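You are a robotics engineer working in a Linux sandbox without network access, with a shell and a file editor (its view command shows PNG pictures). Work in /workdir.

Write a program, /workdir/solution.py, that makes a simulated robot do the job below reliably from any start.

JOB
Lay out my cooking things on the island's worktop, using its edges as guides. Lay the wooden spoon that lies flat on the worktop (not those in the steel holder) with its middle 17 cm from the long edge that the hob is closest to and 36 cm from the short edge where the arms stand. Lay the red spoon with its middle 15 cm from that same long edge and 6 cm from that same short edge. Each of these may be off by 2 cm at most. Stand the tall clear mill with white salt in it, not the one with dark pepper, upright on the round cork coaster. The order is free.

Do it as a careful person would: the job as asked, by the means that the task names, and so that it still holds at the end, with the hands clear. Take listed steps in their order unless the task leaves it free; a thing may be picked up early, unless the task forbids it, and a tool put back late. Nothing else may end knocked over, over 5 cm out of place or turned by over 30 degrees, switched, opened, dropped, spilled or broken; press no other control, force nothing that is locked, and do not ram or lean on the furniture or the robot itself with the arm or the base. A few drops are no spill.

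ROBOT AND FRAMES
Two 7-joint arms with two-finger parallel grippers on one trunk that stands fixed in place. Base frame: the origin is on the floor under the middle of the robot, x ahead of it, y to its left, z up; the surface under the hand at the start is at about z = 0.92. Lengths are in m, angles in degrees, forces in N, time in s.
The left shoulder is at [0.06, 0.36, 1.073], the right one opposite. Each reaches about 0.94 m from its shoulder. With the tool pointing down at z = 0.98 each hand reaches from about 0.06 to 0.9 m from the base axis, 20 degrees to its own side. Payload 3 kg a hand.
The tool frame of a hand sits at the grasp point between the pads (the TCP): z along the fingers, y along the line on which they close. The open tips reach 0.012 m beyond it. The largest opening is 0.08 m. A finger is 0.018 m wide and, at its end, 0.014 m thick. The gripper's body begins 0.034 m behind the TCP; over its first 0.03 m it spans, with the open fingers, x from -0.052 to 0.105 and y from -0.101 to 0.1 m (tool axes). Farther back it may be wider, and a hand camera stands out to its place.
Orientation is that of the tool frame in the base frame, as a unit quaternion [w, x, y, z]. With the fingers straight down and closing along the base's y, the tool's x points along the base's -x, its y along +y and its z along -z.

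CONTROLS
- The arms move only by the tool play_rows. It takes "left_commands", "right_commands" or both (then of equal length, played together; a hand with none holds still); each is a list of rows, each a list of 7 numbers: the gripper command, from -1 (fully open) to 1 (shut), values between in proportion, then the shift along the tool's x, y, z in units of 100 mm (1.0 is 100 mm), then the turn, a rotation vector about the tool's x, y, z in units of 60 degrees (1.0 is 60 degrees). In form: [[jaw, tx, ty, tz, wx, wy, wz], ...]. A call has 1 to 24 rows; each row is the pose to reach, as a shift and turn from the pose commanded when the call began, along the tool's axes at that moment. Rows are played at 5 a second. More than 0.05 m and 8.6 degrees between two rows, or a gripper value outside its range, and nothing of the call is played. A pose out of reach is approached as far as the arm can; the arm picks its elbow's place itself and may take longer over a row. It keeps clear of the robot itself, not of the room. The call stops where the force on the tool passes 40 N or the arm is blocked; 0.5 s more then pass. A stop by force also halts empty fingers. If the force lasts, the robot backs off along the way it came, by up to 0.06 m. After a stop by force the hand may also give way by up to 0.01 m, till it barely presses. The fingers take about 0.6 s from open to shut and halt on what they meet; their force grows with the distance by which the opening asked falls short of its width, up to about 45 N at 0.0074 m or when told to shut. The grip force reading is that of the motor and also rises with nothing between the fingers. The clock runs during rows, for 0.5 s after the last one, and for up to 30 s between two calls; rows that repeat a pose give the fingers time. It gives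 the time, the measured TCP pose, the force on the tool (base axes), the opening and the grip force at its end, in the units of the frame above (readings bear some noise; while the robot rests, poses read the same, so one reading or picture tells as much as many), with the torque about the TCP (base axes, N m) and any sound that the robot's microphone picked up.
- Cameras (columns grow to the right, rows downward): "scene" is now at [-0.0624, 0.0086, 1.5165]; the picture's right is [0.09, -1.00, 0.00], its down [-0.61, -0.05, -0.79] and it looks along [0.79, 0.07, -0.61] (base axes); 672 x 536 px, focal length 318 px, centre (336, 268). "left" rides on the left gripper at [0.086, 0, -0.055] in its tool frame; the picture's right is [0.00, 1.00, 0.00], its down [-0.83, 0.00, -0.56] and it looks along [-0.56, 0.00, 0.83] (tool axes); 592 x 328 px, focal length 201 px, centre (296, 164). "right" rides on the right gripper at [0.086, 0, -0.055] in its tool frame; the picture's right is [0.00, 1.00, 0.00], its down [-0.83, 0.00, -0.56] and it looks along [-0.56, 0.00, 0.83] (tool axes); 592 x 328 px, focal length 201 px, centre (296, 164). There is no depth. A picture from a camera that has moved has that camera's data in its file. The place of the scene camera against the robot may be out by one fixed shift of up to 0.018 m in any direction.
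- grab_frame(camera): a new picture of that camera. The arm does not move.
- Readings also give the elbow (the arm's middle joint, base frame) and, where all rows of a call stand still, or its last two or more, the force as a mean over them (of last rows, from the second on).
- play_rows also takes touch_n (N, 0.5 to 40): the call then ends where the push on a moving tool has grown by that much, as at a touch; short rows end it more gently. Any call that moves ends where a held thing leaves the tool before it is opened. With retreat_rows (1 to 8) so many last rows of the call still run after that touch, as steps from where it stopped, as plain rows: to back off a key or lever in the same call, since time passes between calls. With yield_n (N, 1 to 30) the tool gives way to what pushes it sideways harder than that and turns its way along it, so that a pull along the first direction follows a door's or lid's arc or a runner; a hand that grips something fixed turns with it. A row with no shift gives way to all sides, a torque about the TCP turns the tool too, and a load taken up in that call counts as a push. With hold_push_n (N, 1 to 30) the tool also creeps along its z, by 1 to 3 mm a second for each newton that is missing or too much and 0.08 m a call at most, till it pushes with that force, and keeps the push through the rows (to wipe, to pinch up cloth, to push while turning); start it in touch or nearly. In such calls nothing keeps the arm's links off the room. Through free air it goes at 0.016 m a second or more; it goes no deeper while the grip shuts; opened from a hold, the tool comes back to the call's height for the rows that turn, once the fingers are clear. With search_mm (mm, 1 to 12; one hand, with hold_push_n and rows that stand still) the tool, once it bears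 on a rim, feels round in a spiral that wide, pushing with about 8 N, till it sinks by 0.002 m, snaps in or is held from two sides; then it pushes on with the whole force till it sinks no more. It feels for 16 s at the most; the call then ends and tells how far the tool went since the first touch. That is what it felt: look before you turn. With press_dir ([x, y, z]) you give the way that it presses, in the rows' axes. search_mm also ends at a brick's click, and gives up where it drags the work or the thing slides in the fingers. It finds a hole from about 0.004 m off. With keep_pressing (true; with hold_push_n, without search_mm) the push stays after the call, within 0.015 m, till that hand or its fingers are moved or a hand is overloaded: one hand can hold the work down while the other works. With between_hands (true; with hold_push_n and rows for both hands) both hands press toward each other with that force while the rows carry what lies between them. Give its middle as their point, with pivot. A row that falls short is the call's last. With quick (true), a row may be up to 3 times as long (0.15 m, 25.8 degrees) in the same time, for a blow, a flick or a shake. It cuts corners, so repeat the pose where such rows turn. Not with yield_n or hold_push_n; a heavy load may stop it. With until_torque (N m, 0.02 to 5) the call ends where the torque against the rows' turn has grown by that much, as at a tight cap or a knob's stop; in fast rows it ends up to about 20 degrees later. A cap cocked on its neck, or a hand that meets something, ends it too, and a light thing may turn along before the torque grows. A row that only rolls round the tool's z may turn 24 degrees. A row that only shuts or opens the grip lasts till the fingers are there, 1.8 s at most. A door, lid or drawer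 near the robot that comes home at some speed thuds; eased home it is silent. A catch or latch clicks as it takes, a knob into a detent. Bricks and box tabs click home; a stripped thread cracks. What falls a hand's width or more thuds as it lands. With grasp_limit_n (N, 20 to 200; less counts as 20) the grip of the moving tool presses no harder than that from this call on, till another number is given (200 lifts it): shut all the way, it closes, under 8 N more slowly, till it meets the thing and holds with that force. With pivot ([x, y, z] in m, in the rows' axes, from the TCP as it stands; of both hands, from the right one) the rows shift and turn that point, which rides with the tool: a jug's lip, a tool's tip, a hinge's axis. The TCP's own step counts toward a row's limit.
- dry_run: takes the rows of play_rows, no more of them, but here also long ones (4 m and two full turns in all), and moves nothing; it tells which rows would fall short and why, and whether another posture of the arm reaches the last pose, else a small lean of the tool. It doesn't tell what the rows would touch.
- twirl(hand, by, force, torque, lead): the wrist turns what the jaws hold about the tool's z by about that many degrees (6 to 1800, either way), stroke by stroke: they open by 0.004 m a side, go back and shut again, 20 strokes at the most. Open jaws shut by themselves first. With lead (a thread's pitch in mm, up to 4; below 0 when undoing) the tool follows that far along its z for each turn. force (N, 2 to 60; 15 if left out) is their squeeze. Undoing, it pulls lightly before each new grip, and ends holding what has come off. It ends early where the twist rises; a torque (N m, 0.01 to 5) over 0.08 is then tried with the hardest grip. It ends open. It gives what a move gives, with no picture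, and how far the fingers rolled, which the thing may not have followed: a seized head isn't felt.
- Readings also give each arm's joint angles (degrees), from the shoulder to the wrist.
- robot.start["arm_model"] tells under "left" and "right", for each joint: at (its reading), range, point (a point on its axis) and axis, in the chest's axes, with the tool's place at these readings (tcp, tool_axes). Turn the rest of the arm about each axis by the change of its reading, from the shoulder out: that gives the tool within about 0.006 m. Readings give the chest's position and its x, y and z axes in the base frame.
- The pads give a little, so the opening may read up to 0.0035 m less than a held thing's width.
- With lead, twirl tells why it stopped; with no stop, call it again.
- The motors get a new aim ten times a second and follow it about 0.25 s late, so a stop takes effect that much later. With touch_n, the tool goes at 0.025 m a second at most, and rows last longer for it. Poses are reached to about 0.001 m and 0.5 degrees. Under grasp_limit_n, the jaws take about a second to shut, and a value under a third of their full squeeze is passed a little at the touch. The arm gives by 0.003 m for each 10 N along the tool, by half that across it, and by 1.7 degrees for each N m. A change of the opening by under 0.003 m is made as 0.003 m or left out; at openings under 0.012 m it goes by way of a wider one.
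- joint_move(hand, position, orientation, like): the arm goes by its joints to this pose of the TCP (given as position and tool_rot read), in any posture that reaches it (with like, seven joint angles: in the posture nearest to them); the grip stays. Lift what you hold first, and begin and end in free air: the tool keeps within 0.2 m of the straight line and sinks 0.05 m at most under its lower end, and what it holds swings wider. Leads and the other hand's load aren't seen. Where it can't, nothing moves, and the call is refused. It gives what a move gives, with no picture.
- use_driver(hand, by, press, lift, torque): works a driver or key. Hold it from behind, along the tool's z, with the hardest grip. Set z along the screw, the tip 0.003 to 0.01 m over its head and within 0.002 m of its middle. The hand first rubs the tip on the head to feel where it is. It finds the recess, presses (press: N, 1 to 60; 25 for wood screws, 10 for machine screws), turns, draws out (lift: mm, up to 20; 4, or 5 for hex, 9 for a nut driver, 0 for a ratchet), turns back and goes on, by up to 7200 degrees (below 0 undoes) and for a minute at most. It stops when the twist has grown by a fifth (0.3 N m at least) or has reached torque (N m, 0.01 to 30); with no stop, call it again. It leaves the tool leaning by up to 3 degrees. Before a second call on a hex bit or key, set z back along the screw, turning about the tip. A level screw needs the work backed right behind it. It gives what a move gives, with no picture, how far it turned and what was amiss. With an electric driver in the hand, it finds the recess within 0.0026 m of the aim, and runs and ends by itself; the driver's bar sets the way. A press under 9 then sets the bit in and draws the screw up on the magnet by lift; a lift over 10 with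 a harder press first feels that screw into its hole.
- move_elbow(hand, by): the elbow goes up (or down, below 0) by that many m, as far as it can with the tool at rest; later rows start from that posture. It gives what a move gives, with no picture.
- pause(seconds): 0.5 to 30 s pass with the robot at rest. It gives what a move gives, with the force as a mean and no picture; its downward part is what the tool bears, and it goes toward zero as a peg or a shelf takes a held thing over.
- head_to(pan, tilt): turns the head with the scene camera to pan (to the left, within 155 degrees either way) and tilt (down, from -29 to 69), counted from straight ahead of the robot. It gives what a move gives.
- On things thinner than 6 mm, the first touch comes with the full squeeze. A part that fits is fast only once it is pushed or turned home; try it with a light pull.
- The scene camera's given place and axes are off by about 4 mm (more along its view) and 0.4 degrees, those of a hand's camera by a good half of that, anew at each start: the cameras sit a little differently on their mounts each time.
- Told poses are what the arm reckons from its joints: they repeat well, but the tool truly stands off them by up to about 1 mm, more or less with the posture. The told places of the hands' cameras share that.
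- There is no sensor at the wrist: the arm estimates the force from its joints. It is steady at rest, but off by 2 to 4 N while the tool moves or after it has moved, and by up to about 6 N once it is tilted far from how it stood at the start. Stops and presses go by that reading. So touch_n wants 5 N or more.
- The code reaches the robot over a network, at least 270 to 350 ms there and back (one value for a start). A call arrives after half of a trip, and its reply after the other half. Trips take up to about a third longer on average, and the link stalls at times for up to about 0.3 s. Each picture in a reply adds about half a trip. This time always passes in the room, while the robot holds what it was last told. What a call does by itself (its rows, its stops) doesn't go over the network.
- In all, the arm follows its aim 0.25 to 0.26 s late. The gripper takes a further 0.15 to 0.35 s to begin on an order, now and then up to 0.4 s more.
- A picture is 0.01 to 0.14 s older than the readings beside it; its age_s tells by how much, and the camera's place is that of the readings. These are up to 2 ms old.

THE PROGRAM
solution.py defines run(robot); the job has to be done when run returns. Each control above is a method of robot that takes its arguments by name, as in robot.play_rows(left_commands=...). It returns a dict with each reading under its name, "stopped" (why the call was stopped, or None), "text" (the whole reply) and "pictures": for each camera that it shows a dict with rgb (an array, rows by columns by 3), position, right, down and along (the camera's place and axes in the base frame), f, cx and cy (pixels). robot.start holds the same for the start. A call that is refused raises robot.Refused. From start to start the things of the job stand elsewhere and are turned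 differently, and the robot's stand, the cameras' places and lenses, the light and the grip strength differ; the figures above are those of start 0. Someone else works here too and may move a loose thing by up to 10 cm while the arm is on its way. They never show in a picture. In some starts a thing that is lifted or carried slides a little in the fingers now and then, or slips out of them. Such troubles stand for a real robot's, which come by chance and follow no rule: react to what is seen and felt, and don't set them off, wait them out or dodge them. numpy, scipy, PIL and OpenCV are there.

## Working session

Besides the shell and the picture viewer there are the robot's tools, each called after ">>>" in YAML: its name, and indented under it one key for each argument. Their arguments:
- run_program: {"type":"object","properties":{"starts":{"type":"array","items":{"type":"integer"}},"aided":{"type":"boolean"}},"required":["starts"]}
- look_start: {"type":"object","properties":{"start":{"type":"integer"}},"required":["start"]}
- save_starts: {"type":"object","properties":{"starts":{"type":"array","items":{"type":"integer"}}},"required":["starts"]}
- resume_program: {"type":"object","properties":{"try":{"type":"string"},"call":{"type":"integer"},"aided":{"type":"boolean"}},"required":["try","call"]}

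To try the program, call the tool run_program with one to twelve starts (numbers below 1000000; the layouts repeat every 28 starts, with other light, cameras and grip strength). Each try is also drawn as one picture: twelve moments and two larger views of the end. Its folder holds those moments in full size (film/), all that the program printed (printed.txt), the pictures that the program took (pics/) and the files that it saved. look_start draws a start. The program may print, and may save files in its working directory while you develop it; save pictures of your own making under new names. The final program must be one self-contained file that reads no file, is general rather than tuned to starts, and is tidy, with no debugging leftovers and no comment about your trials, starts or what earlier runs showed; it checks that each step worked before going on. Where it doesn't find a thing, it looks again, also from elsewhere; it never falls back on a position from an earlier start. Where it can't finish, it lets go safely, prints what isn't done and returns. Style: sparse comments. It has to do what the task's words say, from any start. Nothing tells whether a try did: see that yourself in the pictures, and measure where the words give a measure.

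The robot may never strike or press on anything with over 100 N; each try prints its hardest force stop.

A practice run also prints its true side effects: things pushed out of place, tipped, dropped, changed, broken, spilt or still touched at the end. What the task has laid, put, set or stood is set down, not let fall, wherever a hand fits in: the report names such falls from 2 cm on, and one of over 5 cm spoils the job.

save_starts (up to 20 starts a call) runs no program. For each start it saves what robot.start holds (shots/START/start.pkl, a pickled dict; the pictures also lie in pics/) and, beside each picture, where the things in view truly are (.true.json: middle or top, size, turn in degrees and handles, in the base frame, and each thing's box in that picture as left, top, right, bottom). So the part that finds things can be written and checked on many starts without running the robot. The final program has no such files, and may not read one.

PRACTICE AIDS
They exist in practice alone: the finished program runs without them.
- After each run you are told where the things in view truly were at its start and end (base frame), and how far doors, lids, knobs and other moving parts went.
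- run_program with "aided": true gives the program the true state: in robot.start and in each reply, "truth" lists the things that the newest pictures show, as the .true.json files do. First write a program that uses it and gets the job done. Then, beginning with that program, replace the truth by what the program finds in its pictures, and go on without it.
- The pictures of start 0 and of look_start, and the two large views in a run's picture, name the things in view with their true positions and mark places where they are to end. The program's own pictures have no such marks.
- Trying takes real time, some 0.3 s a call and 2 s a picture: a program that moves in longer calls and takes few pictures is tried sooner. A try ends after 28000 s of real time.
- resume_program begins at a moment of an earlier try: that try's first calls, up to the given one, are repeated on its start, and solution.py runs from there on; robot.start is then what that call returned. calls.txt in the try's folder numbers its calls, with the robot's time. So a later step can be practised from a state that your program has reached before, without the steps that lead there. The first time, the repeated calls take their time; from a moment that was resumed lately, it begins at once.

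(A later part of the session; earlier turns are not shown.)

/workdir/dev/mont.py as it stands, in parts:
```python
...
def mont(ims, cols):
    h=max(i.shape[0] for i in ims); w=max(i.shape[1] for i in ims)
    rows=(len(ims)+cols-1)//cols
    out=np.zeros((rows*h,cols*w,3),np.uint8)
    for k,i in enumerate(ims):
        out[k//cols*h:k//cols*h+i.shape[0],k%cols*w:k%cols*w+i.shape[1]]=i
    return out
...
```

View /workdir/view/a.png

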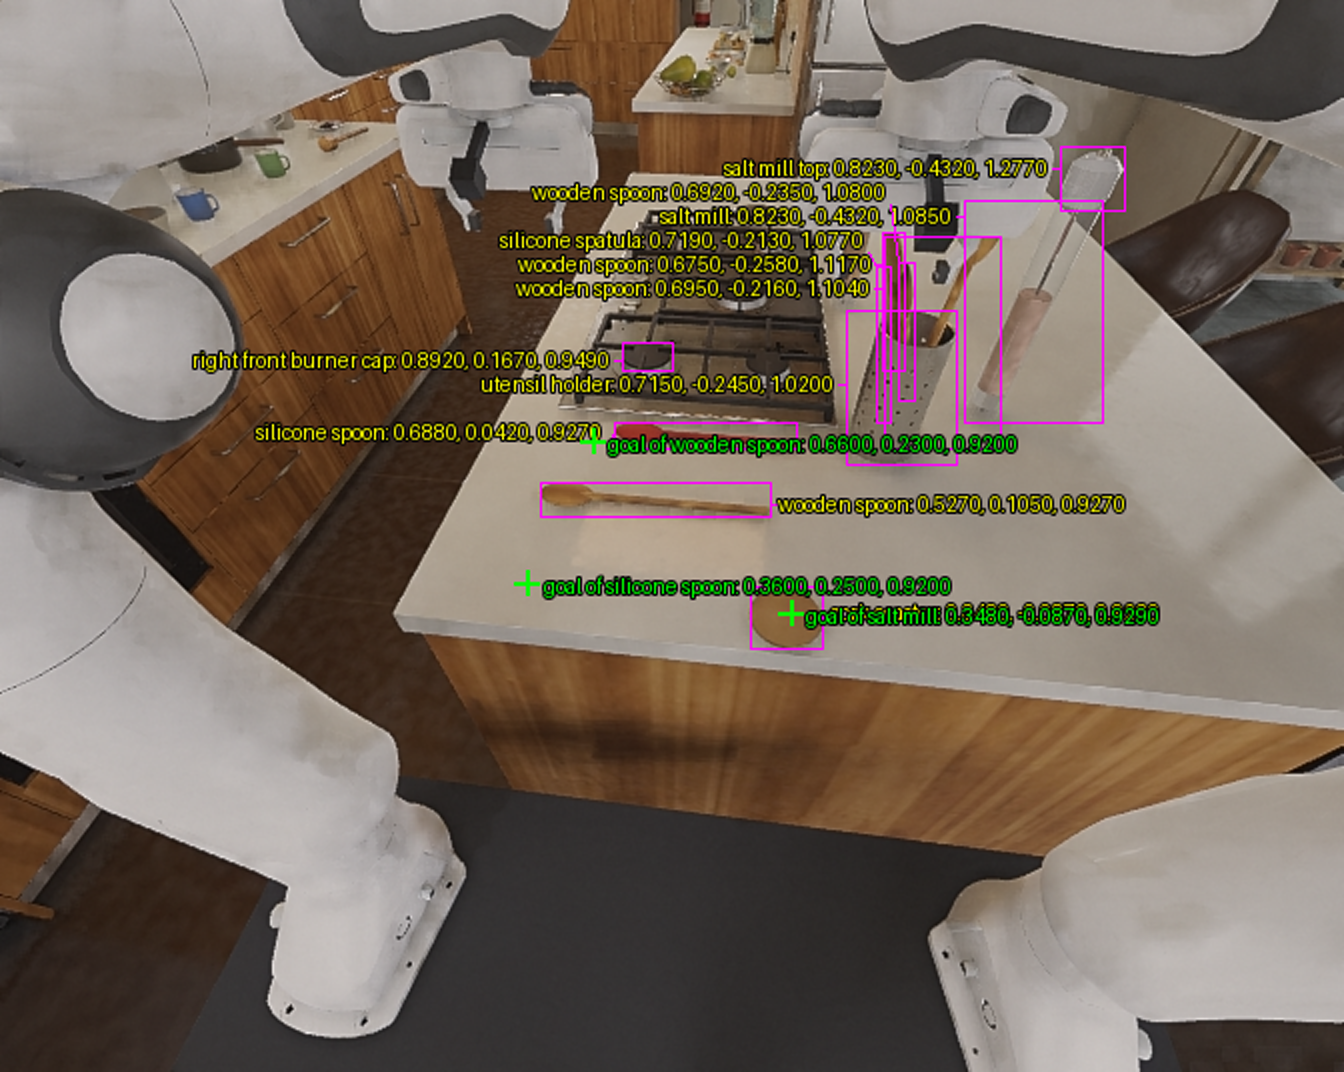

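View /workdir/view/b.png

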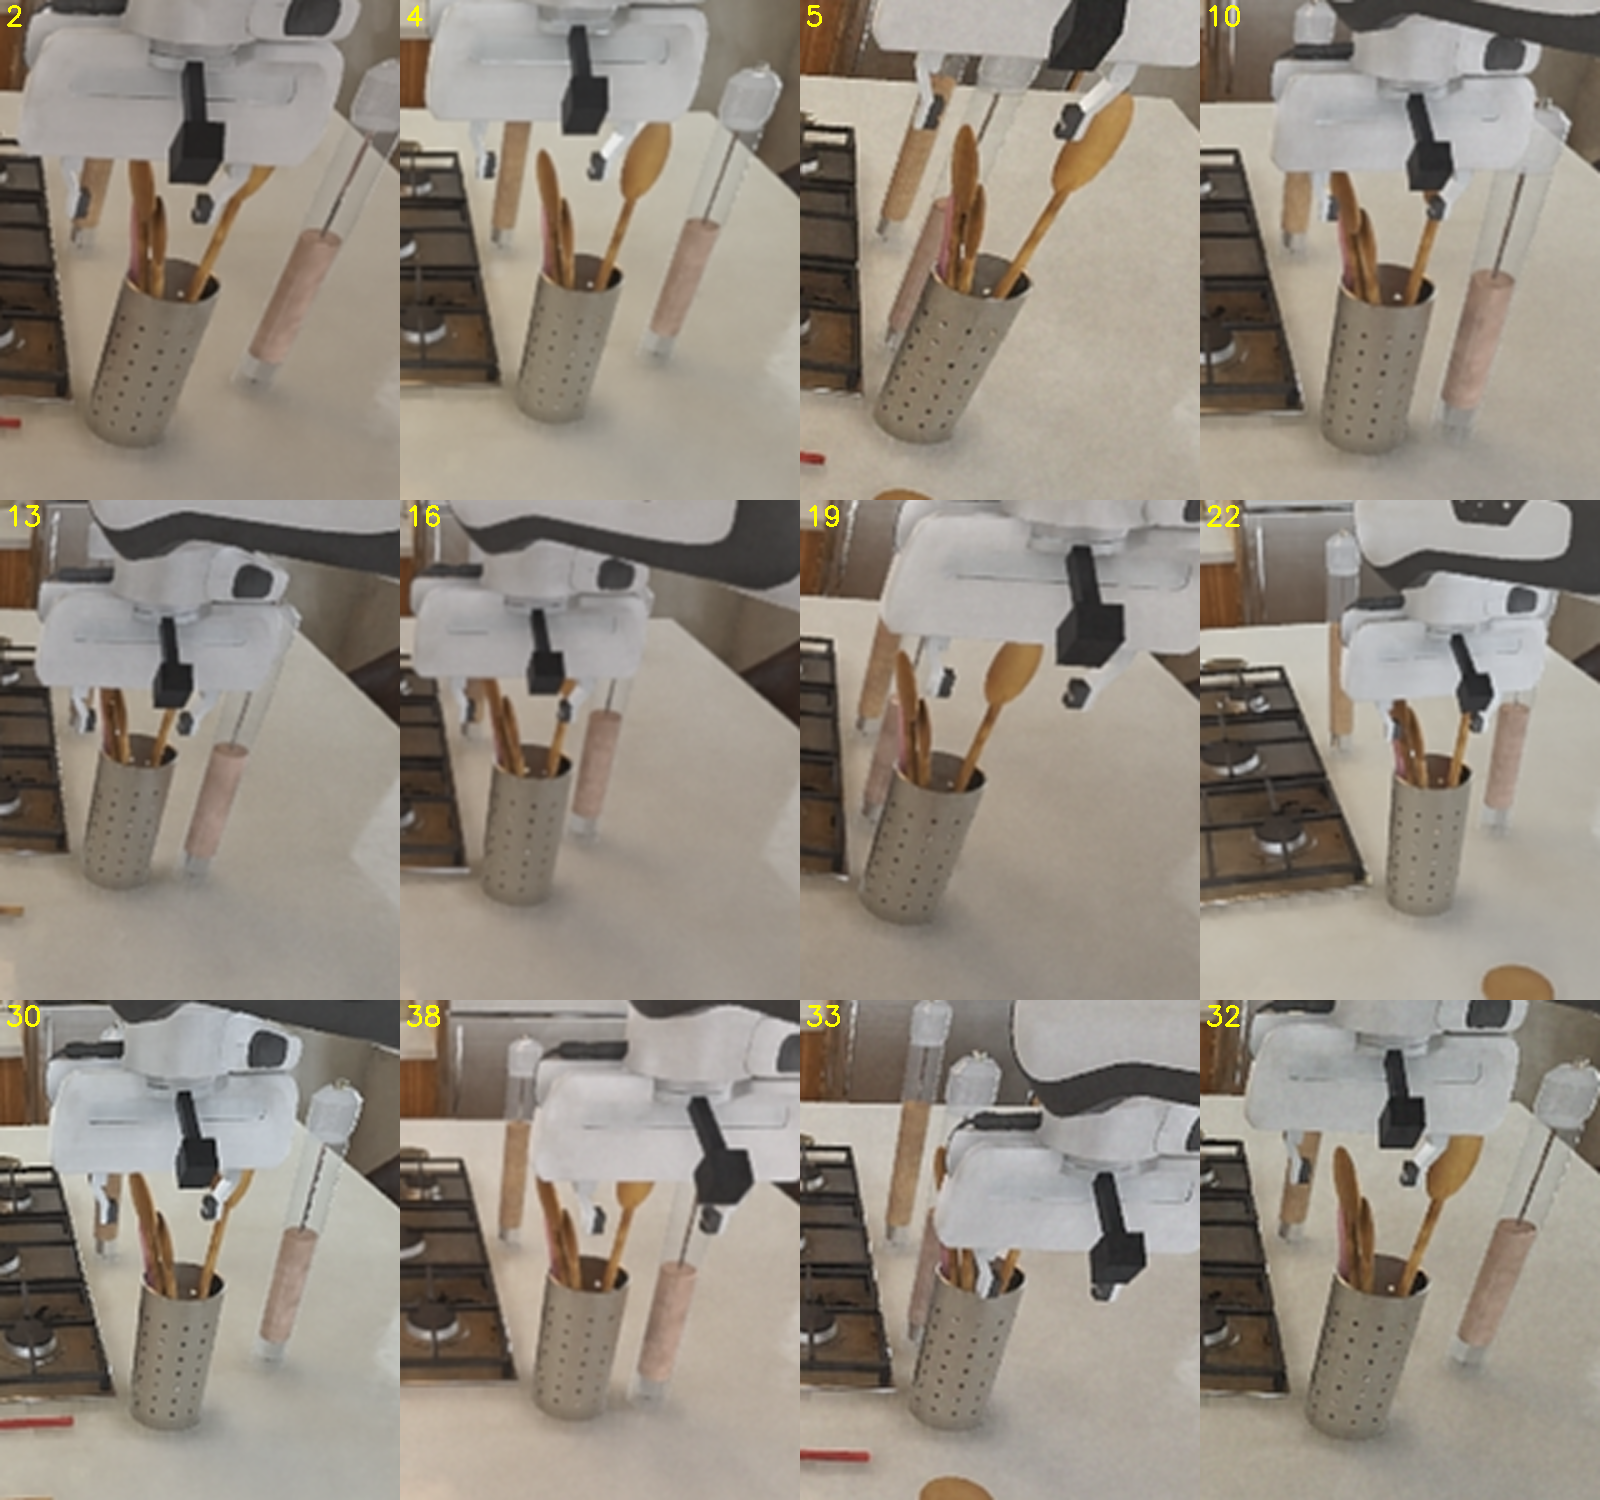

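```bash
cd /workdir; cat > dev/lay.py <<'E'
import json,pickle,numpy as np
def layout(s):
    th={}; ut=[]
    for c in ['scene','left','right']:
        for t in json.load(open(f'/workdir/shots/{s}/pics/000_{c}.true.json'))['things']:
            if (t['name']=='wooden spoon' and t['centre'][2]>0.97) or t['name']=='silicone spatula':
                continue
            th[t['name']]=np.array(t.get('centre',t.get('top')))
    isl=th['island far end']
    sh=np.round((isl[:2]-[0.5,0.03])/0.05)*0.05
    th['shift']=sh
    th['utensil holder']=np.array([0.715+sh[0],-0.245+sh[1],1.02])
    return th
def start(s): return pickle.load(open(f'/workdir/shots/{s}/start.pkl','rb'))
if __name__=='__main__':
    S=np.array([0.06,-0.36])
    for s in range(28):
        t=layout(s); m=t['salt mill'][:2]; h=t['utensil holder'][:2]
        d=np.linalg.norm(m-S); u=(m-S)/d
        lat=u[0]*(h-S)[1]-u[1]*(h-S)[0]
        print(s,t['shift'],'mill',m,'d %.3f'%d,'holder left of line by %.3f'%lat,'mill-holder',np.round(m-h,3),'coaster',t['cork coaster'][:2], 'R',np.round(t['silicone spoon'][:2]-t['shift'],2),'W',np.round(t['wooden spoon'][:2]-t['shift'],2))
    P=np.array([[start(s)['left_position'],start(s)['right_position']] for s in range(40)])
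    print(P.min(0),P.max(0))
    print([ (start(s)['pictures']['scene']['f'],start(s)['pictures']['left']['f']) for s in range(0,40,4)])
    print([ start(s)['chest position'] for s in range(0,40,8)])
E
python3 dev/lay.py
```

```text
0 [0. 0.] mill [ 0.88 -0.42] d 0.822 holder left of line by 0.162 mill-holder [ 0.165 -0.175] coaster [ 0.394 -0.286] R [0.39 0.01] W [0.53 0.24]
1 [0. 0.] mill [ 0.968 -0.342] d 0.908 holder left of line by 0.102 mill-holder [ 0.253 -0.097] coaster [ 0.5   -0.243] R [0.45 0.08] W [ 0.34 -0.07]
2 [0. 0.] mill [ 0.823 -0.432] d 0.766 holder left of line by 0.176 mill-holder [ 0.108 -0.187] coaster [ 0.348 -0.087] R [0.69 0.04] W [0.53 0.1 ]
3 [ 0.   -0.05] mill [ 0.902 -0.419] d 0.844 holder left of line by 0.111 mill-holder [ 0.187 -0.124] coaster [ 0.486 -0.273] R [0.54 0.15] W [0.61 0.2 ]
4 [0. 0.] mill [ 0.837 -0.43 ] d 0.780 holder left of line by 0.173 mill-holder [ 0.122 -0.185] coaster [ 0.345 -0.192] R [0.4  0.11] W [0.59 0.26]
5 [0. 0.] mill [ 0.865 -0.225] d 0.816 holder left of line by 0.005 mill-holder [0.15 0.02] coaster [ 0.525 -0.228] R [0.6  0.02] W [0.4  0.06]
6 [0.   0.05] mill [ 0.953 -0.339] d 0.893 holder left of line by 0.150 mill-holder [ 0.238 -0.144] coaster [ 0.44  -0.256] R [0.56 0.15] W [0.35 0.13]
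7 [0.  0.1] mill [ 0.998 -0.313] d 0.939 holder left of line by 0.182 mill-holder [ 0.283 -0.168] coaster [ 0.375 -0.195] R [0.65 0.03] W [ 0.51 -0.07]
8 [0.05 0.  ] mill [ 0.935 -0.29 ] d 0.878 holder left of line by 0.058 mill-holder [ 0.17  -0.045] coaster [ 0.498 -0.278] R [ 0.32 -0.04] W [ 0.54 -0.01]
9 [0.05 0.05] mill [ 0.916 -0.232] d 0.866 holder left of line by 0.059 mill-holder [ 0.151 -0.037] coaster [ 0.549 -0.243] R [0.49 0.  ] W [0.63 0.16]
10 [0. 0.] mill [ 0.709 -0.357] d 0.649 holder left of line by 0.112 mill-holder [-0.006 -0.112] coaster [ 0.43  -0.278] R [ 0.41 -0.05] W [0.32 0.19]
11 [0. 0.] mill [ 0.972 -0.242] d 0.920 holder left of line by 0.030 mill-holder [0.257 0.003] coaster [ 0.505 -0.224] R [0.64 0.08] W [0.4  0.09]
12 [0.05 0.  ] mill [ 0.927 -0.216] d 0.879 holder left of line by -0.002 mill-holder [0.162 0.029] coaster [ 0.48  -0.285] R [0.63 0.05] W [0.38 0.13]
13 [0.05 0.05] mill [ 0.757 -0.313] d 0.699 holder left of line by 0.117 mill-holder [-0.008 -0.118] coaster [ 0.384 -0.259] R [0.37 0.17] W [0.6  0.07]
14 [0.05 0.  ] mill [ 0.851 -0.372] d 0.791 holder left of line by 0.126 mill-holder [ 0.086 -0.127] coaster [ 0.466 -0.298] R [0.56 0.03] W [0.34 0.19]
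15 [0. 0.] mill [ 0.865 -0.337] d 0.805 holder left of line by 0.096 mill-holder [ 0.15  -0.092] coaster [ 0.49  -0.192] R [0.43 0.08] W [0.36 0.16]
16 [0.05 0.05] mill [ 0.896 -0.32 ] d 0.837 holder left of line by 0.131 mill-holder [ 0.131 -0.125] coaster [ 0.414 -0.14 ] R [0.44 0.15] W [0.35 0.07]
17 [0.1 0. ] mill [ 0.908 -0.35 ] d 0.848 holder left of line by 0.106 mill-holder [ 0.093 -0.105] coaster [ 0.517 -0.089] R [0.62 0.03] W [ 0.53 -0.03]
18 [0. 0.] mill [ 0.953 -0.348] d 0.893 holder left of line by 0.106 mill-holder [ 0.238 -0.103] coaster [ 0.355 -0.212] R [ 0.44 -0.01] W [0.33 0.15]
19 [0.   0.05] mill [ 0.9   -0.171] d 0.861 holder left of line by 0.017 mill-holder [0.185 0.024] coaster [ 0.432 -0.249] R [ 0.33 -0.11] W [0.33 0.23]
20 [0.   0.05] mill [ 0.816 -0.384] d 0.756 holder left of line by 0.186 mill-holder [ 0.101 -0.189] coaster [ 0.358 -0.226] R [0.65 0.05] W [ 0.58 -0.03]
21 [0. 0.] mill [ 0.876 -0.41 ] d 0.818 holder left of line by 0.155 mill-holder [ 0.161 -0.165] coaster [ 0.435 -0.297] R [0.4  0.17] W [0.6  0.24]
22 [ 0.   -0.05] mill [ 0.873 -0.471] d 0.821 holder left of line by 0.153 mill-holder [ 0.158 -0.176] coaster [ 0.496 -0.358] R [0.46 0.2 ] W [ 0.33 -0.02]
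23 [0. 0.] mill [ 0.999 -0.373] d 0.939 holder left of line by 0.124 mill-holder [ 0.284 -0.128] coaster [ 0.374 -0.043] R [ 0.47 -0.03] W [ 0.54 -0.06]
24 [ 0.   -0.05] mill [ 0.853 -0.398] d 0.794 holder left of line by 0.096 mill-holder [ 0.138 -0.103] coaster [ 0.458 -0.35 ] R [0.35 0.07] W [0.44 0.06]
25 [0.05 0.  ] mill [ 0.91  -0.357] d 0.850 holder left of line by 0.113 mill-holder [ 0.145 -0.112] coaster [ 0.384 -0.237] R [0.34 0.05] W [0.56 0.08]
26 [0. 0.] mill [ 0.836 -0.414] d 0.778 holder left of line by 0.160 mill-holder [ 0.121 -0.169] coaster [ 0.52  -0.273] R [ 0.53 -0.04] W [0.4  0.14]
27 [0. 0.] mill [ 0.93  -0.451] d 0.875 holder left of line by 0.183 mill-holder [ 0.215 -0.206] coaster [ 0.45  -0.295] R [0.53 0.1 ] W [0.39 0.12]
[[ 0.424   0.1714  1.2261]
 [ 0.4408 -0.266   1.2321]] [[ 0.6451  0.3786  1.3265]
 [ 0.6247 -0.0903  1.3304]]
[(318.0, 200.7), (262.6, 200.7), (260.6, 200.7), (255.5, 200.7), (279.0, 200.7), (281.9, 200.7), (305.6, 200.7), (327.4, 200.7), (296.9, 200.7), (282.0, 200.7)]
[[0.0001, 0.0001, 1.073], [0.0001, 0.0, 1.0732], [0.0002, 0.0001, 1.0731], [0.0, 0.0, 1.073], [-0.0, -0.0001, 1.0729]]
```

```bash
cd /workdir; cat > dev/kin.py <<'E'
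import numpy as np
from scipy.spatial.transform import Rotation as Rot
def unit(v):
    v=np.asarray(v,float); return v/np.linalg.norm(v)
def quat_to_mat(q): return Rot.from_quat([q[1],q[2],q[3],q[0]]).as_matrix()
def mat_to_quat(R):
    x,y,z,w=Rot.from_matrix(R).as_quat(); return [float(w),float(x),float(y),float(z)]
class Kin:
    def __init__(s,start,side):
        m=start['arm_model'][side]
        C=np.array(start['chest axes'],float).T; c=np.array(start['chest position'],float)
        s.q0=np.radians(m['at']); s.lim=np.radians(m['range'])
        s.pt=np.array(m['point'])@C.T+c
        s.ax=np.array([unit(a) for a in np.array(m['axis'])@C.T])
        s.tcp=C@np.array(m['tcp'])+c
        s.R=Rot.from_matrix(C@np.array(m['tool_axes']).T).as_matrix()
    def links(s,q):
        R=np.eye(3); t=np.zeros(3); out=[]
        for a,p,d in zip(s.ax,s.pt,q-s.q0):
            r=Rot.from_rotvec(a*d).as_matrix()
            t=t+R@(p-r@p); R=R@r; out.append((R,t))
        return out
    def fk(s,q):
        R,t=s.links(q)[-1]; return R@s.tcp+t,R@s.R
def project(p,P):
    d=np.asarray(P,float)-p['position']; z=d@p['along']
    return np.stack([p['cx']+p['f']*(d@p['right'])/z,p['cy']+p['f']*(d@p['down'])/z],-1),z
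E
cat > dev/t1.py <<'E'
import sys; sys.path.insert(0,'dev')
from kin import *; from lay import *
np.set_printoptions(precision=4,suppress=True)
for side in ['left','right']:
    k=Kin(start(0),side)
    for s in [1,2,3,4]:
        d=start(s); p,R=k.fk(np.radians(d[side+'_joint angles'])); print(p-d[side+'_position'])
    L=k.links(np.zeros(7))
    for i in range(7):
        R,t=L[i]; print(i+1,R@k.pt[i]+t,R@k.ax[i])
    print(k.fk(np.zeros(7)))
E
python3 dev/t1.py
```

```text
[0.0007 0.0006 0.0001]
[ 0.      0.0011 -0.    ]
[0.0004 0.0001 0.0001]
[ 0.0001  0.0007 -0.0006]
1 [0.06   0.3601 1.073 ] [ 0.  0. -1.]
2 [0.06   0.3601 1.073 ] [-0.0005  1.     -0.    ]
3 [0.06   0.3601 1.389 ] [ 0.  0. -1.]
4 [0.1425 0.3601 1.389 ] [-0.0006  1.      0.0001]
5 [0.06   0.3601 1.773 ] [-0.0001  0.0001 -1.    ]
6 [0.06   0.3601 1.773 ] [-0.0006  1.      0.0001]
7 [-0.028   0.36    1.8801] [ 0.0001  0.0001 -1.    ]
(array([-0.028 ,  0.36  ,  1.9801]), array([[ 1.    , -0.0005, -0.0001],
       [ 0.0005,  1.    , -0.0001],
       [ 0.0001,  0.0001,  1.    ]]))
[-0.0003  0.0004 -0.0003]
[ 0.0003  0.0003 -0.0005]
[ 0.0003 -0.0005  0.0006]
[-0.0001 -0.     -0.0009]
1 [ 0.0602 -0.3599  1.073 ] [0. 0. 1.]
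2 [ 0.0602 -0.3599  1.073 ] [-0.0004  1.      0.    ]
3 [ 0.0602 -0.3599  1.389 ] [-0.0001 -0.      1.    ]
4 [ 0.1427 -0.3599  1.389 ] [-0.0002  1.     -0.    ]
5 [ 0.0602 -0.3599  1.7731] [-0.0001  0.      1.    ]
6 [ 0.0602 -0.3599  1.7731] [-0.0003  1.     -0.0001]
7 [-0.0278 -0.3599  1.8801] [-0.0001  0.0001  1.    ]
(array([-0.0278, -0.3599,  1.9801]), array([[ 1.    , -0.0002, -0.0001],
       [ 0.0002,  1.    ,  0.0001],
       [ 0.0001, -0.0001,  1.    ]]))
```

```bash
cd /workdir; cat > dev/body.py <<'E'
import numpy as np
def seg(l,a,b,r,n):
    return [(l,*(np.array(a)+(np.array(b)-np.array(a))*t),r) for t in np.linspace(0,1,n)]
BODY=(seg(1,(0,-.06,0),(0,.06,0),.065,3)+seg(1,(0,0,.08),(0,0,.19),.062,3)
 +seg(2,(0.0,0,.22),(.06,.03,.29),.062,3)+seg(2,(.0825,0,.316),(.0825,.06,.316),.058,2)
 +seg(3,(.0825,-.06,.316),(.0825,0,.316),.058,2)+seg(3,(.06,-.03,.345),(0,0,.42),.062,3)
 +seg(4,(0,0,.46),(0,.01,.5),.058,2)+seg(4,(0,.045,.53),(0,.07,.58),.045,2)
 +seg(4,(.015,.085,.6),(.015,.095,.7),.032,4)+seg(4,(-.015,.085,.6),(-.015,.095,.7),.032,4)+seg(4,(0,.04,.7),(0,.08,.7),.05,2)
 +seg(5,(0,0,.7),(0,0,.7),.05,1)+seg(5,(-.088,0,.665),(-.088,0,.72),.05,3)+seg(5,(-.045,0,.7),(-.045,0,.7),.05,1)
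 +seg(6,(-.088,0,.76),(-.088,0,.785),.046,2)+seg(6,(-.088,-.045,.785),(-.088,-.065,.785),.028,2)
 +seg(6,(-.088,-.075,.825),(-.088,.075,.825),.032,6)+seg(6,(-.088,-.08,.85),(-.088,.08,.85),.026,7)
 +seg(6,(-.088,-.053,.88),(-.088,-.048,.908),.013,3)+seg(6,(-.088,.053,.88),(-.088,.048,.908),.013,3)
 +seg(6,(-.045,0,.84),(-.002,0,.845),.022,3))
BODY=np.array(BODY)
def spheres(k,q,side):
    L0=k.links(np.zeros(7)); L=k.links(q); out=[]
    for l,x,y,z,r in BODY:
        l=int(l); p=k.pt[0]+[x,y if side=='right' else -y,z]
        p=L0[l][0].T@(p-L0[l][1]); out.append([*(L[l][0]@p+L[l][1]),r])
    return np.array(out)
E
cat > dev/t2.py <<'E'
import sys; sys.path.insert(0,'dev')
from kin import *; from lay import *; from body import *; from mont import mont
import cv2
ims=[]
for s in [0,3]:
    d=start(s); p=d['pictures']['scene']; im=cv2.resize(p['rgb'][:,:,::-1],None,fx=1.4,fy=1.4)
    for side in ['left','right']:
        k=Kin(d,side); S=spheres(k,k.q0,side); uv,z=project(p,S[:,:3])
        for (u,v),zz,r in zip(uv,z,S[:,3]):
            if zz>0.1: cv2.circle(im,(int(u*1.4),int(v*1.4)),int(1.4*p['f']*r/zz),(0,0,255),1)
    ims.append(im[:450])
cv2.imwrite('view/a.png',mont(ims,1))
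E
python3 dev/t2.py
```

```text
(no output)
```

View /workdir/view/a.png

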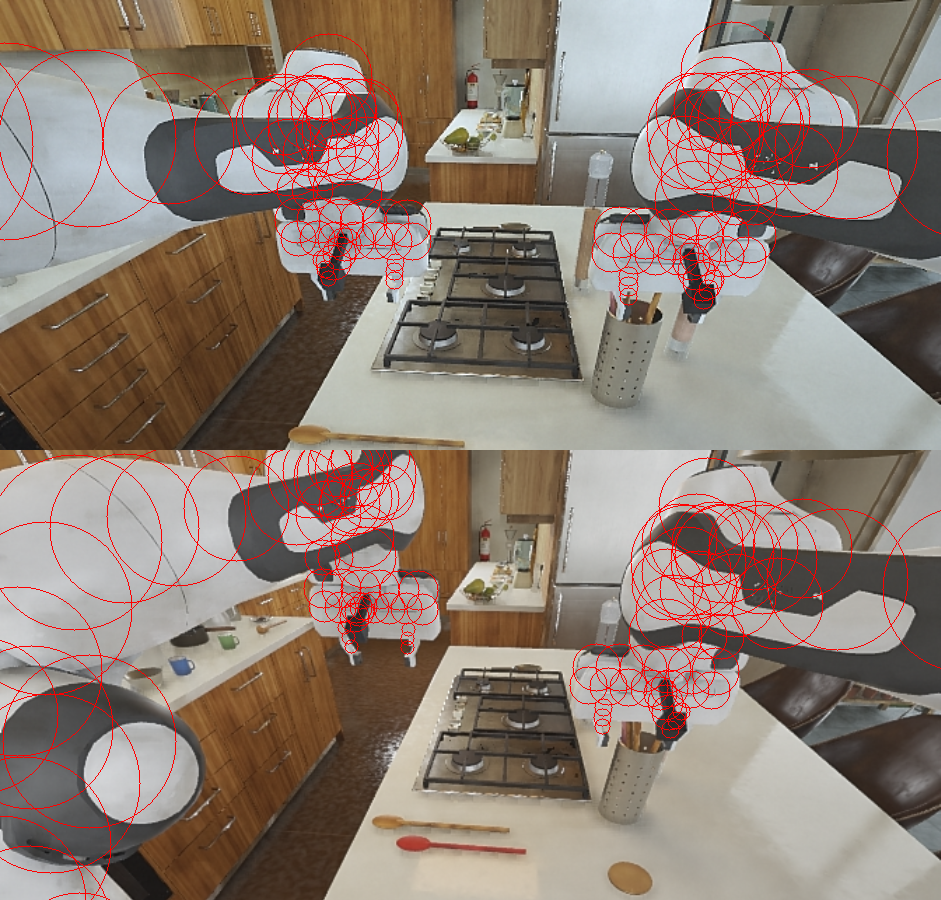

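```bash
cd /workdir; cat > dev/explib.py <<'E'
import pickle
np.set_printoptions(precision=4,suppress=True,linewidth=200)
class X:
    def __init__(s,robot):
        s.r=robot; s.st=robot.start; s.jaw={'left':-1,'right':-1}; s.n=0; s.log=[]
    def do(s,name,**k):
        o=getattr(s.r,name)(**k)
        if 'left_position' in o: s.st=o
        if o.get('stopped'): print('STOP',name,o['stopped'])
        return o
    def pose(s,h): return np.array(s.st[h+'_position']),quat_to_mat(s.st[h+'_tool_rot'])
    def q(s,h): return np.array(s.st[h+'_joint angles'])
    def move(s,h,p,R,step=0.045,**k):
        while True:
            p0,R0=s.pose(h); d=R0.T@(np.array(p)-p0); w=Rot.from_matrix(R0.T@R).as_rotvec()
            n=int(max(1,np.ceil(np.linalg.norm(d)/step),np.ceil(np.degrees(np.linalg.norm(w))/8)))
            rows=[[s.jaw[h],*(d*i/n/0.1),*(np.degrees(w)*i/n/60)] for i in range(1,min(n,24)+1)]
            o=s.do('play_rows',**{h+'_commands':[[float(x) for x in r] for r in rows]},**k)
            if n<=24 or o['stopped']: break
        print(h,'t',o['t'],'err',s.pose(h)[0]-p,'q',s.q(h),'pics',list(o.get('pictures',{})))
        return o
    def snap(s,cam,tag=''):
        o=s.do('grab_frame',camera=cam); p=o['pictures'][cam]
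        s.log.append(dict(tag=tag,cam=cam,pic=p,truth=o.get('truth'),st={k:v for k,v in s.st.items() if k not in('pictures','truth')}))
        pickle.dump(s.log,open('log.pkl','wb')); return p
def frame(z,x):
    z=unit(z); x=np.array(x,float); x=unit(x-z*(x@z)); return np.stack([x,np.cross(z,x),z],1)
def cam_pose(c,target,up):
    a=unit(np.array(target)-np.array(c)); u=np.array(up,float); u=unit(u-a*(u@a))
    z=0.828*a+0.561*u; x=-0.561*a+0.828*u
    R=frame(z,x); return np.array(c)-R@[0.086,0,-0.055],R
DOWN=frame([0,0,-1],[-1,0,0])
E
cat > dev/e1.py <<'E'
def run(robot):
    x=X(robot)
    print(robot.start['truth'])
    x.move('right',[0.40,-0.25,1.35],DOWN)
    x.move('right',[0.30,-0.68,1.35],DOWN)
    x.move('left',[0.30,0.68,1.35],DOWN)
    o=x.do('head_to',pan=-5,tilt=35); print(o['text'], list(o.get('pictures',{})))
    o=x.do('grab_frame',camera='scene'); print(o['text'], list(o))
    x.snap('scene','parked')
    H=[0.715,-0.245,1.12]
    for c in [[0.45,-0.55,1.45],[0.45,-0.3,1.5],[0.6,-0.6,1.35]]:
        p,R=cam_pose(c,[0.8,-0.27,1.08],[-1,0,0]); 
        x.move('right',p,R); x.snap('right','holder')
    x.move('right',[0.45,-0.68,1.35],DOWN)
    p,R=cam_pose([0.45,0.2,1.35],[0.45,0.2,0.92],[-1,0,0]); x.move('left',p,R); x.snap('left','top'); x.snap('scene','left top')
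    R=frame([0,0,-1],[0,-1,0]); x.move('left',[0.45,0.0,1.2],R); x.snap('left','yaw90'); x.snap('scene','left yaw')
    p,R=cam_pose([0.6,0.05,1.35],[0.8,-0.27,1.08],[-1,1,0]); x.move('left',[0.45,0.1,1.3],DOWN); x.move('left',p,R); x.snap('left','holder')
    x.move('left',[0.30,0.68,1.35],DOWN)
    k=Kin(robot.start,'right')
    for q in [[-40,20,60,90,60,30,60],[-40,50,70,70,20,20,90],[-25,70,80,50,10,10,90]]:
        p,R=k.fk(np.radians(q)); print('want',q,p,R)
        try:
            o=x.do('joint_move',hand='right',position=[float(v) for v in p],orientation=mat_to_quat(R),like=q); print(o['text'])
        except robot.Refused as e: print('refused',e)
        x.snap('scene','jm'); x.snap('right','jm')
        break
E
python3 - <<'E'
import sys; sys.path.insert(0,'/workdir/dev')
from kin import *; from lay import *
k=Kin(start(11),'right')
for q in [[-40,20,60,90,60,30,60],[-40,50,70,70,20,20,90],[-70,50,70,90,20,20,90],[-60,30,30,100,40,20,90]]:
    p,R=k.fk(np.radians(q)); print(p.round(2),R.round(2).T)
E
```

```text
[ 0.79 -0.17  1.32] [[-0.33  0.52  0.78]
 [ 0.73 -0.38  0.57]
 [ 0.6   0.76 -0.25]]
[ 0.9 -0.3  1.3] [[-0.13  0.39  0.91]
 [ 0.65 -0.66  0.37]
 [ 0.75  0.64 -0.16]]
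[ 0.83 -0.58  1.15] [[ 0.2   0.4   0.9 ]
 [ 0.52 -0.82  0.25]
 [ 0.83  0.42 -0.37]]
[ 0.7  -0.77  1.03] [[ 0.66  0.3   0.69]
 [ 0.21 -0.95  0.21]
 [ 0.72  0.01 -0.69]]
```

```bash
cd /workdir; cat >> dev/kin.py <<'E'
def ik(k,p,R,q,n=200):
    q=np.array(q,float)
    for _ in range(n):
        L=k.links(q); pc=L[-1][0]@k.tcp+L[-1][1]; Rc=L[-1][0]@k.R
        e=np.r_[p-pc,0.2*Rot.from_matrix(R@Rc.T).as_rotvec()]
        if np.linalg.norm(e)<1e-4: break
        J=np.array([np.r_[np.cross(r@a,pc-(r@pt+t)),0.2*(r@a)] for (r,t),a,pt in zip(L,k.ax,k.pt)]).T
        dq=J.T@np.linalg.solve(J@J.T+1e-4*np.eye(6),e); dq*=min(1,0.2/np.abs(dq).max())
        q=np.clip(q+dq,k.lim[:,0],k.lim[:,1])
    return q,np.linalg.norm(e)
E
python3 - <<'E'
import re
s=open('/workdir/dev/e1.py').read()
i=s.index("    for q in [[-40")
s=s[:i]+'''    R=frame([0.8,0.6,0],[0,0,1]); p=np.array([0.66,-0.62,1.14])
    q,e=ik(k,p,R,np.radians([-60,50,60,90,30,30,90])); print('want',np.degrees(q),e)
    x.do('head_to',pan=-30,tilt=35)
    o=x.do('joint_move',hand='right',position=[float(v) for v in p],orientation=mat_to_quat(R),like=[float(v) for v in np.degrees(q)]); print(o['text'])
    x.snap('scene','jm'); x.snap('right','jm')
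    for d in [[0.05,0,0],[0.1,0.05,0],[0.15,0.08,0],[0.2,0.13,0],[0.24,0.2,0],[0.2,0.13,0],[0.1,0,0],[0,0,0]]:
        qp,e=ik(k,p+d,R,np.radians(x.q('right')))
        x.move('right',p+d,R); print('   pred',np.degrees(qp).round(1))
        if d[0]>=0.2: x.snap('right','near'); x.snap('scene','near')
    o=robot.dry_run(right_commands=[[-1,0,0,1,0,0,0],[-1,0,-3,4,0,0,0]]); print(o)
    o=x.do('move_elbow',hand='right',by=0.1); print(o['text'])
    x.move('right',p+[0.02,0,0],R)
    x.move('right',p,R)
'''
open('/workdir/dev/e1.py','w').write(s)
import sys; sys.path.insert(0,'/workdir/dev')
exec(open('/workdir/dev/kin.py').read()); exec(open('/workdir/dev/explib.py').read())
from lay import *
k=Kin(start(11),'right')
R=frame([0.8,0.6,0],[0,0,1]); p=np.array([0.66,-0.62,1.14])
q,e=ik(k,p,R,np.radians([-60,50,60,90,30,30,90])); print('want',np.degrees(q),e)
for d in [[0.05,0,0],[0.1,0.05,0],[0.15,0.08,0],[0.2,0.13,0],[0.24,0.2,0]]:
    q,e=ik(k,p+d,R,q); print(np.degrees(q).round(),e)
E
cat dev/kin.py dev/explib.py dev/e1.py > solution.py
```

```text
want [-107.0755   60.2561   89.3123  116.403    47.8988   33.3629   65.2801] 1.8733125763701077e-06
[-97.  61.  85. 107.  47.  33.  67.] 3.4585781751539115e-05
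[-87.  62.  85. 103.  48.  27.  65.] 6.0434504827718654e-05
[-77.  64.  82.  95.  48.  24.  66.] 5.537819621829157e-05
[-65.  65.  80.  87.  47.  21.  67.] 9.094471247977072e-07
[-54.  67.  79.  80.  47.  16.  67.] 1.5818126552228704e-06
```

>>> run_program:
  starts: [11]
  aided: true

```text
start 11: the program ran to its end; ended at 68 s after 45 calls; force stops 1, the hardest at 40 N; side effects: none; picture: runs/004_start11/film.png
truly, at the start (base frame, m): wooden spoon middle [0.404, 0.088, 0.927], turned 90.0 degrees; island far end top [0.5, 0.03, 0.92], turned 90.0 degrees; silicone spoon middle [0.643, 0.076, 0.927], turned 90.0 degrees; salt mill middle [0.972, -0.242, 1.085], turned -159.0 degrees; cork coaster middle [0.505, -0.224, 0.923], turned -150.0 degrees; wooden spoon middle [0.675, -0.258, 1.117], turned -153.0 degrees; wooden spoon middle [0.695, -0.216, 1.104], turned 129.0 degrees; wooden spoon middle [0.692, -0.235, 1.08], turned 131.0 degrees; silicone spatula middle [0.719, -0.213, 1.077], turned 121.0 degrees; utensil holder middle [0.715, -0.245, 1.02], turned 90.0 degrees
truly, at the end (base frame, m): wooden spoon middle [0.404, 0.088, 0.927], turned 90.0 degrees; island far end top [0.5, 0.03, 0.92], turned 90.0 degrees; silicone spoon middle [0.643, 0.076, 0.927], turned 90.0 degrees; salt mill middle [0.972, -0.242, 1.085], turned -159.0 degrees; cork coaster middle [0.505, -0.224, 0.923], turned -150.0 degrees; wooden spoon middle [0.675, -0.258, 1.117], turned -153.0 degrees; wooden spoon middle [0.692, -0.235, 1.08], turned 131.0 degrees; wooden spoon middle [0.695, -0.216, 1.104], turned 129.0 degrees; utensil holder middle [0.715, -0.245, 1.02], turned 90.0 degrees; silicone spatula middle [0.719, -0.213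, 1.077], turned 121.0 degrees
truly, parts that move: salt mill top turns from 0 (shut) to 360 (open) degrees: -0 at the start, -0 to -0 on the way, -0 at the end; pepper mill top turns from 0 (shut) to 360 (open) degrees: 0 at the start, 0 to 0 on the way, 0 at the end
16.    51.2   35.1   63.4]
{'stopped': None, 'text': 'every row is in reach', 'every row is in reach': '', 'truth': [{'name': 'wooden spoon', 'centre': [0.404, 0.088, 0.927], 'size': [0.34, 0.048, 0.014], 'yaw': 90.0, 'tilt': 6, 'foot_top_z': [0.917, 0.937]}, {'name': 'island far end', 'top': [0.5, 0.03, 0.92], 'size': [0.66, 0.36], 'yaw': 90.0}, {'name': 'silicone spoon', 'centre': [0.643, 0.076, 0.927], 'size': [0.3, 0.048, 0.014], 'yaw': 90.0, 'tilt': 6, 'foot_top_z': [0.917, 0.937]}, {'name': 'salt mill', 'centre': [0.972, -0.242, 1.085], 'size': [0.054, 0.055, 0.33], 'yaw': -159.0, 'tilt': 0, 'foot_top_z': [0.92, 1.25]}, {'name': 'cork coaster', 'centre': [0.505, -0.224, 0.923], 'size': [0.09, 0.09, 0.006], 'yaw': -150.0, 'tilt': 0, 'foot_top_z': [0.92, 0.926]}, {'name': 'wooden spoon', 'centre': [0.675, -0.258, 1.117], 'size': [0.386, 0.048, 0.014], 'yaw': -153.0, 'tilt': 84, 'foot_top_z': [0.924, 1.311]}, {'name': 'wooden spoon', 'centre': [0.692, -0.235, 1.08], 'size': [0.33, 0.034, 0.014], 'yaw': 131.0, 'tilt': 109, 'foot_top_z': [0.922, 1.239]}, {'name': 'wooden spoon', 'centre': [0.695, -0.216, 1.104], 'size': [0.386, 0.056, 0.014], 'yaw': 129.0, 'tilt': 69, 'foot_top_z': [0.92, 1.288]}, {'name': 'utensil holder', 'centre': [0.715, -0.245, 1.02], 'size': [0.104, 0.104, 0.2], 'yaw': 90.0, 'tilt': 0, 'foot_top_z': [0.92, 1.12]}, {'name': 'silicone spatula', 'centre': [0.719, -0.213, 1.077], 'size': [0.31, 0.036, 0.014], 'yaw': 121.0, 'tilt': 77, 'foot_top_z': [0.923, 1.23]}], 'pictures': {}}
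t: 65.7
left_position: [0.5803, 0.1391, 1.3238]
left_tool_rot: [0.06, 0.273, 0.948, -0.152]
left_force: [-1.2, 0.6, -0.6]
left_torque: [-0.31, -0.2, 0.12]
left_grip_width: 0.08
left_grip_force: 0.1
left_joint angles: [-65.0, -7.1, 76.1, 85.6, 24.8, 90.3, -19.4]
left_elbow: [0.1239, 0.3089, 1.3892]
right_position: [0.6605, -0.619, 1.1402]
right_tool_rot: [-0.225, 0.672, 0.224, 0.669]
right_force: [-2.3, 0.3, -1.8]
right_torque: [-0.06, -0.16, 0.57]
right_grip_width: 0.08
right_grip_force: 0.0
right_joint angles: [-97.0, 28.9, 66.9, 113.2, 80.2, 58.5, 52.8]
right_elbow: [0.1129, -0.5489, 1.3339]
chest position: [0.0001, 0.0002, 1.0731]
chest axes: [[1.0, 0.0, -0.0001], [0.0, 1.0, 0.0], [0.0001, 0.0, 1.0]]
head pan, tilt: [-30.1, 35.0]
stops so far: 4, the hardest at 40 N
right t 66.8 err [-0.0006 -0.0005  0.0001] q [-93.   31.6  65.2 110.   79.5  56.1  53.2] pics []
right t 68.0 err [ 0.0005  0.0001 -0.0005] q [-96.8  29.1  66.5 113.1  80.4  58.7  52.5] pics []
```

```bash
cd /workdir; ls runs/004_start11 runs/004_start11/pics | head -70; grep -v -E "^(left_|right_|chest|head|\[\{|\{)" runs/004_start11/printed.txt | cut -c1-200; grep "right_joint" runs/004_start11/printed.txt; cut -c1-150 runs/004_start11/calls.txt | head -20
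```

```text
runs/004_start11:
calls.txt
film
film.png
log.pkl
pics
printed.txt
solution.py

runs/004_start11/pics:
000_left.json
000_left.png
000_right.json
000_right.png
000_scene.json
000_scene.png
006_scene.json
006_scene.png
007_scene.json
007_scene.png
009_right.json
009_right.png
011_right.json
011_right.png
014_right.json
014_right.png
018_left.json
018_left.png
019_scene.json
019_scene.png
022_left.json
022_left.png
023_scene.json
023_scene.png
027_left.json
027_left.png
032_scene.json
032_scene.png
033_right.json
033_right.png
039_right.json
039_right.png
040_scene.json
040_scene.png
042_right.json
042_right.png
043_scene.json
043_scene.png
045_right.json
045_right.png
046_scene.json
046_scene.png
right t 1.3 err [ 0.0002 -0.0005  0.0001] q [  7.6 -30.2   6.5 106.5   3.4 103.3  14. ] pics []
STOP play_rows stopped in row 8 (right hand): the arm was blocked; the commanded pose is now the measured one
right t 3.7 err [0.0427 0.185  0.001 ] q [  2.2 -38.8 -15.3 110.8  -9.9 107.  -13.7] pics []
left t 7.8 err [ 0.001  -0.0005 -0.0002] q [-10.2 -27.6 -28.7 100.3 -13.3 104.  -39.3] pics []
t: 9.2
the right wrist leant on something, up to 9 N
stops so far: 1 []
taken ['stopped', 'text', 'taken', 'truth', 'pictures']
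STOP play_rows stopped in row 2 (right hand): the arm was blocked; the commanded pose is now the measured one
right t 11.5 err [-0.1948  0.0249 -0.0587] q [  2.2 -38.6 -15.3 110.6  -9.8 106.9 -13.7] pics []
right t 14.5 err [ 0.0003 -0.0015 -0.0002] q [  9.    0.   -3.3  60.5   3.7 113.5   7.6] pics []
right t 17.7 err [-0.0378  0.069   0.0394] q [-23.4  38.3  -8.   24.7  48.8 132.5  -4.2] pics []
STOP play_rows stopped in row 6 (right hand): the force on the tool passed its limit at 40 N (the readings are from after the stop); the commanded pose is now the measured one
right t 20.6 err [ 0.0729  0.0797 -0.0054] q [-16.8   7.6 -18.5  67.2  15.3 115.9 -31.2] pics []
left t 23.8 err [-0.0004 -0.0009  0.0002] q [  5.4   5.9  11.   82.2   9.6 124.5  20.1] pics []
left t 30.7 err [-0.0012  0.0019  0.0017] q [-56.1 -48.9  68.1 103.3  45.4  96.9  99.2] pics []
left t 35.2 err [ 0.0003 -0.0008  0.0001] q [-37.7 -28.5  52.2  99.2  22.4  98.5  14.4] pics []
left t 37.7 err [0.0006 0.0013 0.0002] q [  7.5  45.3  59.8  29.4 -23.4  98.9  -0.7] pics []
STOP play_rows stopped in row 6 (right hand): the arm was blocked; the commanded pose is now the measured one
left t 40.7 err [ 0.2794 -0.5396 -0.0265] q [-66.   -6.7  77.3  85.4  24.6  90.4 -19.1] pics []
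want [-107.0755   60.2561   89.3123  116.403    47.8988   33.3629   65.2801] 1.8733125763701077e-06
t: 47.1
stops so far: 4, the hardest at 40 N
right t 49.5 err [-0.0007  0.0005 -0.0004] q [-96.9  59.6  84.4 107.2  48.5  33.9  65.7] pics []
   pred [-97.   59.8  84.6 107.3  48.5  33.7  65.8]
right t 50.8 err [ 0.     -0.0011  0.    ] q [-87.   60.9  83.6 102.9  50.5  27.9  64.2] pics []
   pred [-87.2  61.2  84.  103.2  50.3  27.5  64.4]
right t 52.3 err [0.0013 0.0013 0.0002] q [-76.3  62.   80.6  94.7  50.1  25.6  65.2] pics []
   pred [-76.7  62.3  81.   95.   49.9  25.4  65.2]
right t 53.8 err [-0.0005 -0.0003 -0.0007] q [-65.4  64.6  79.1  86.8  48.1  21.6  66.6] pics []
   pred [-65.2  63.9  78.5  86.6  49.6  22.   65.9]
right t 56.2 err [ 0.0001 -0.0018  0.001 ] q [-53.8  66.3  78.   79.3  48.8  16.2  66.2] pics []
   pred [-54.   66.5  78.1  79.5  48.   16.6  66.6]
right t 58.9 err [0.0009 0.0013 0.0001] q [-64.8  64.   78.5  86.3  49.6  21.9  66.2] pics []
   pred [-65.2  64.2  78.8  86.6  48.9  21.7  66.3]
right t 61.9 err [ 0.     -0.0011 -0.0002] q [-86.6  60.9  79.8  96.7  47.   34.8  67.8] pics []
   pred [-86.7  60.   79.5  97.   48.   34.7  67.5]
right t 63.4 err [0.0006 0.0013 0.0004] q [-106.9   58.1   88.7  116.2   50.4   34.2   64.2] pics []
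   pred [-106.9   57.8   88.3  116.    51.2   35.1   63.4]
t: 65.7
stops so far: 4, the hardest at 40 N
right t 66.8 err [-0.0006 -0.0005  0.0001] q [-93.   31.6  65.2 110.   79.5  56.1  53.2] pics []
right t 68.0 err [ 0.0005  0.0001 -0.0005] q [-96.8  29.1  66.5 113.1  80.4  58.7  52.5] pics []
right_joint angles: [2.2, -38.8, -15.2, 110.8, -9.9, 107.0, -13.6]
right_joint angles: [-106.9, 59.0, 88.8, 116.1, 49.6, 34.1, 64.3]
right_joint angles: [-97.0, 28.9, 66.9, 113.2, 80.2, 58.5, 52.8]
1 1.3 s play_rows
2 3.7 s play_rows
3 7.8 s play_rows
4 9.2 s head_to
5 9.7 s grab_frame
6 10.2 s grab_frame
7 11.5 s play_rows
8 12.0 s grab_frame
9 14.5 s play_rows
10 14.9 s grab_frame
11 17.7 s play_rows
12 18.1 s grab_frame
13 20.6 s play_rows
14 23.8 s play_rows
15 24.2 s grab_frame
16 24.8 s grab_frame
17 30.7 s play_rows
18 31.1 s grab_frame
19 31.7 s grab_frame
20 35.2 s play_rows
```

View /workdir/runs/004_start11/film.png

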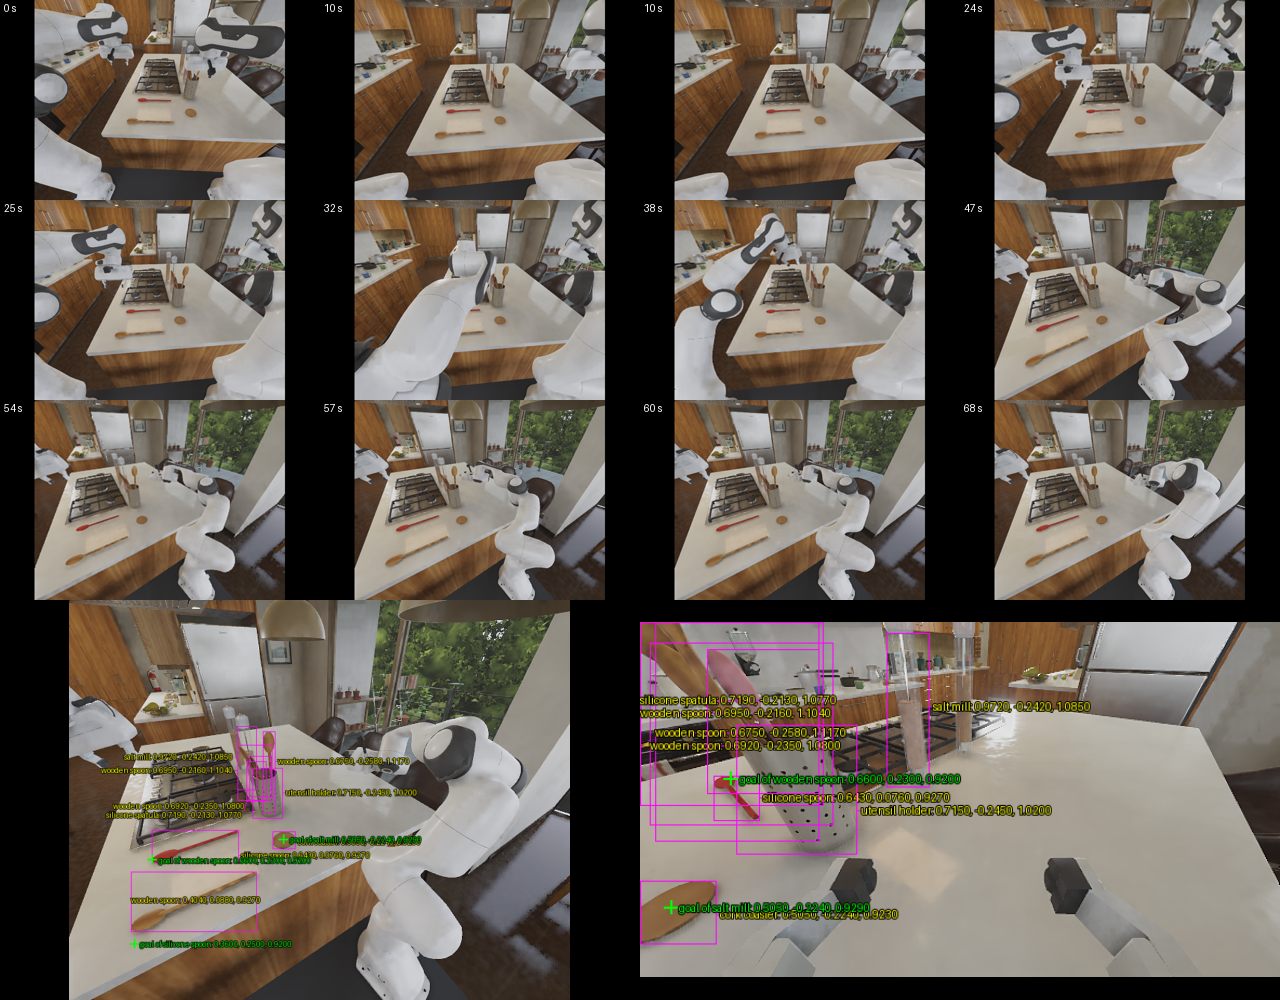

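```bash
cd /workdir; python3 - <<'E'
import sys; sys.path.insert(0,'dev')
import cv2; from mont import mont
d='runs/004_start11/pics/'
cv2.imwrite('view/a.png',mont([cv2.imread(d+n+'.png') for n in ['007_scene','019_scene','032_scene','043_scene']],2))
cv2.imwrite('view/b.png',mont([cv2.imread(d+n+'.png') for n in ['009_right','011_right','014_right','018_left','022_left','027_left','033_right','039_right','042_right']],3))
E
```

```text
(no output)
```

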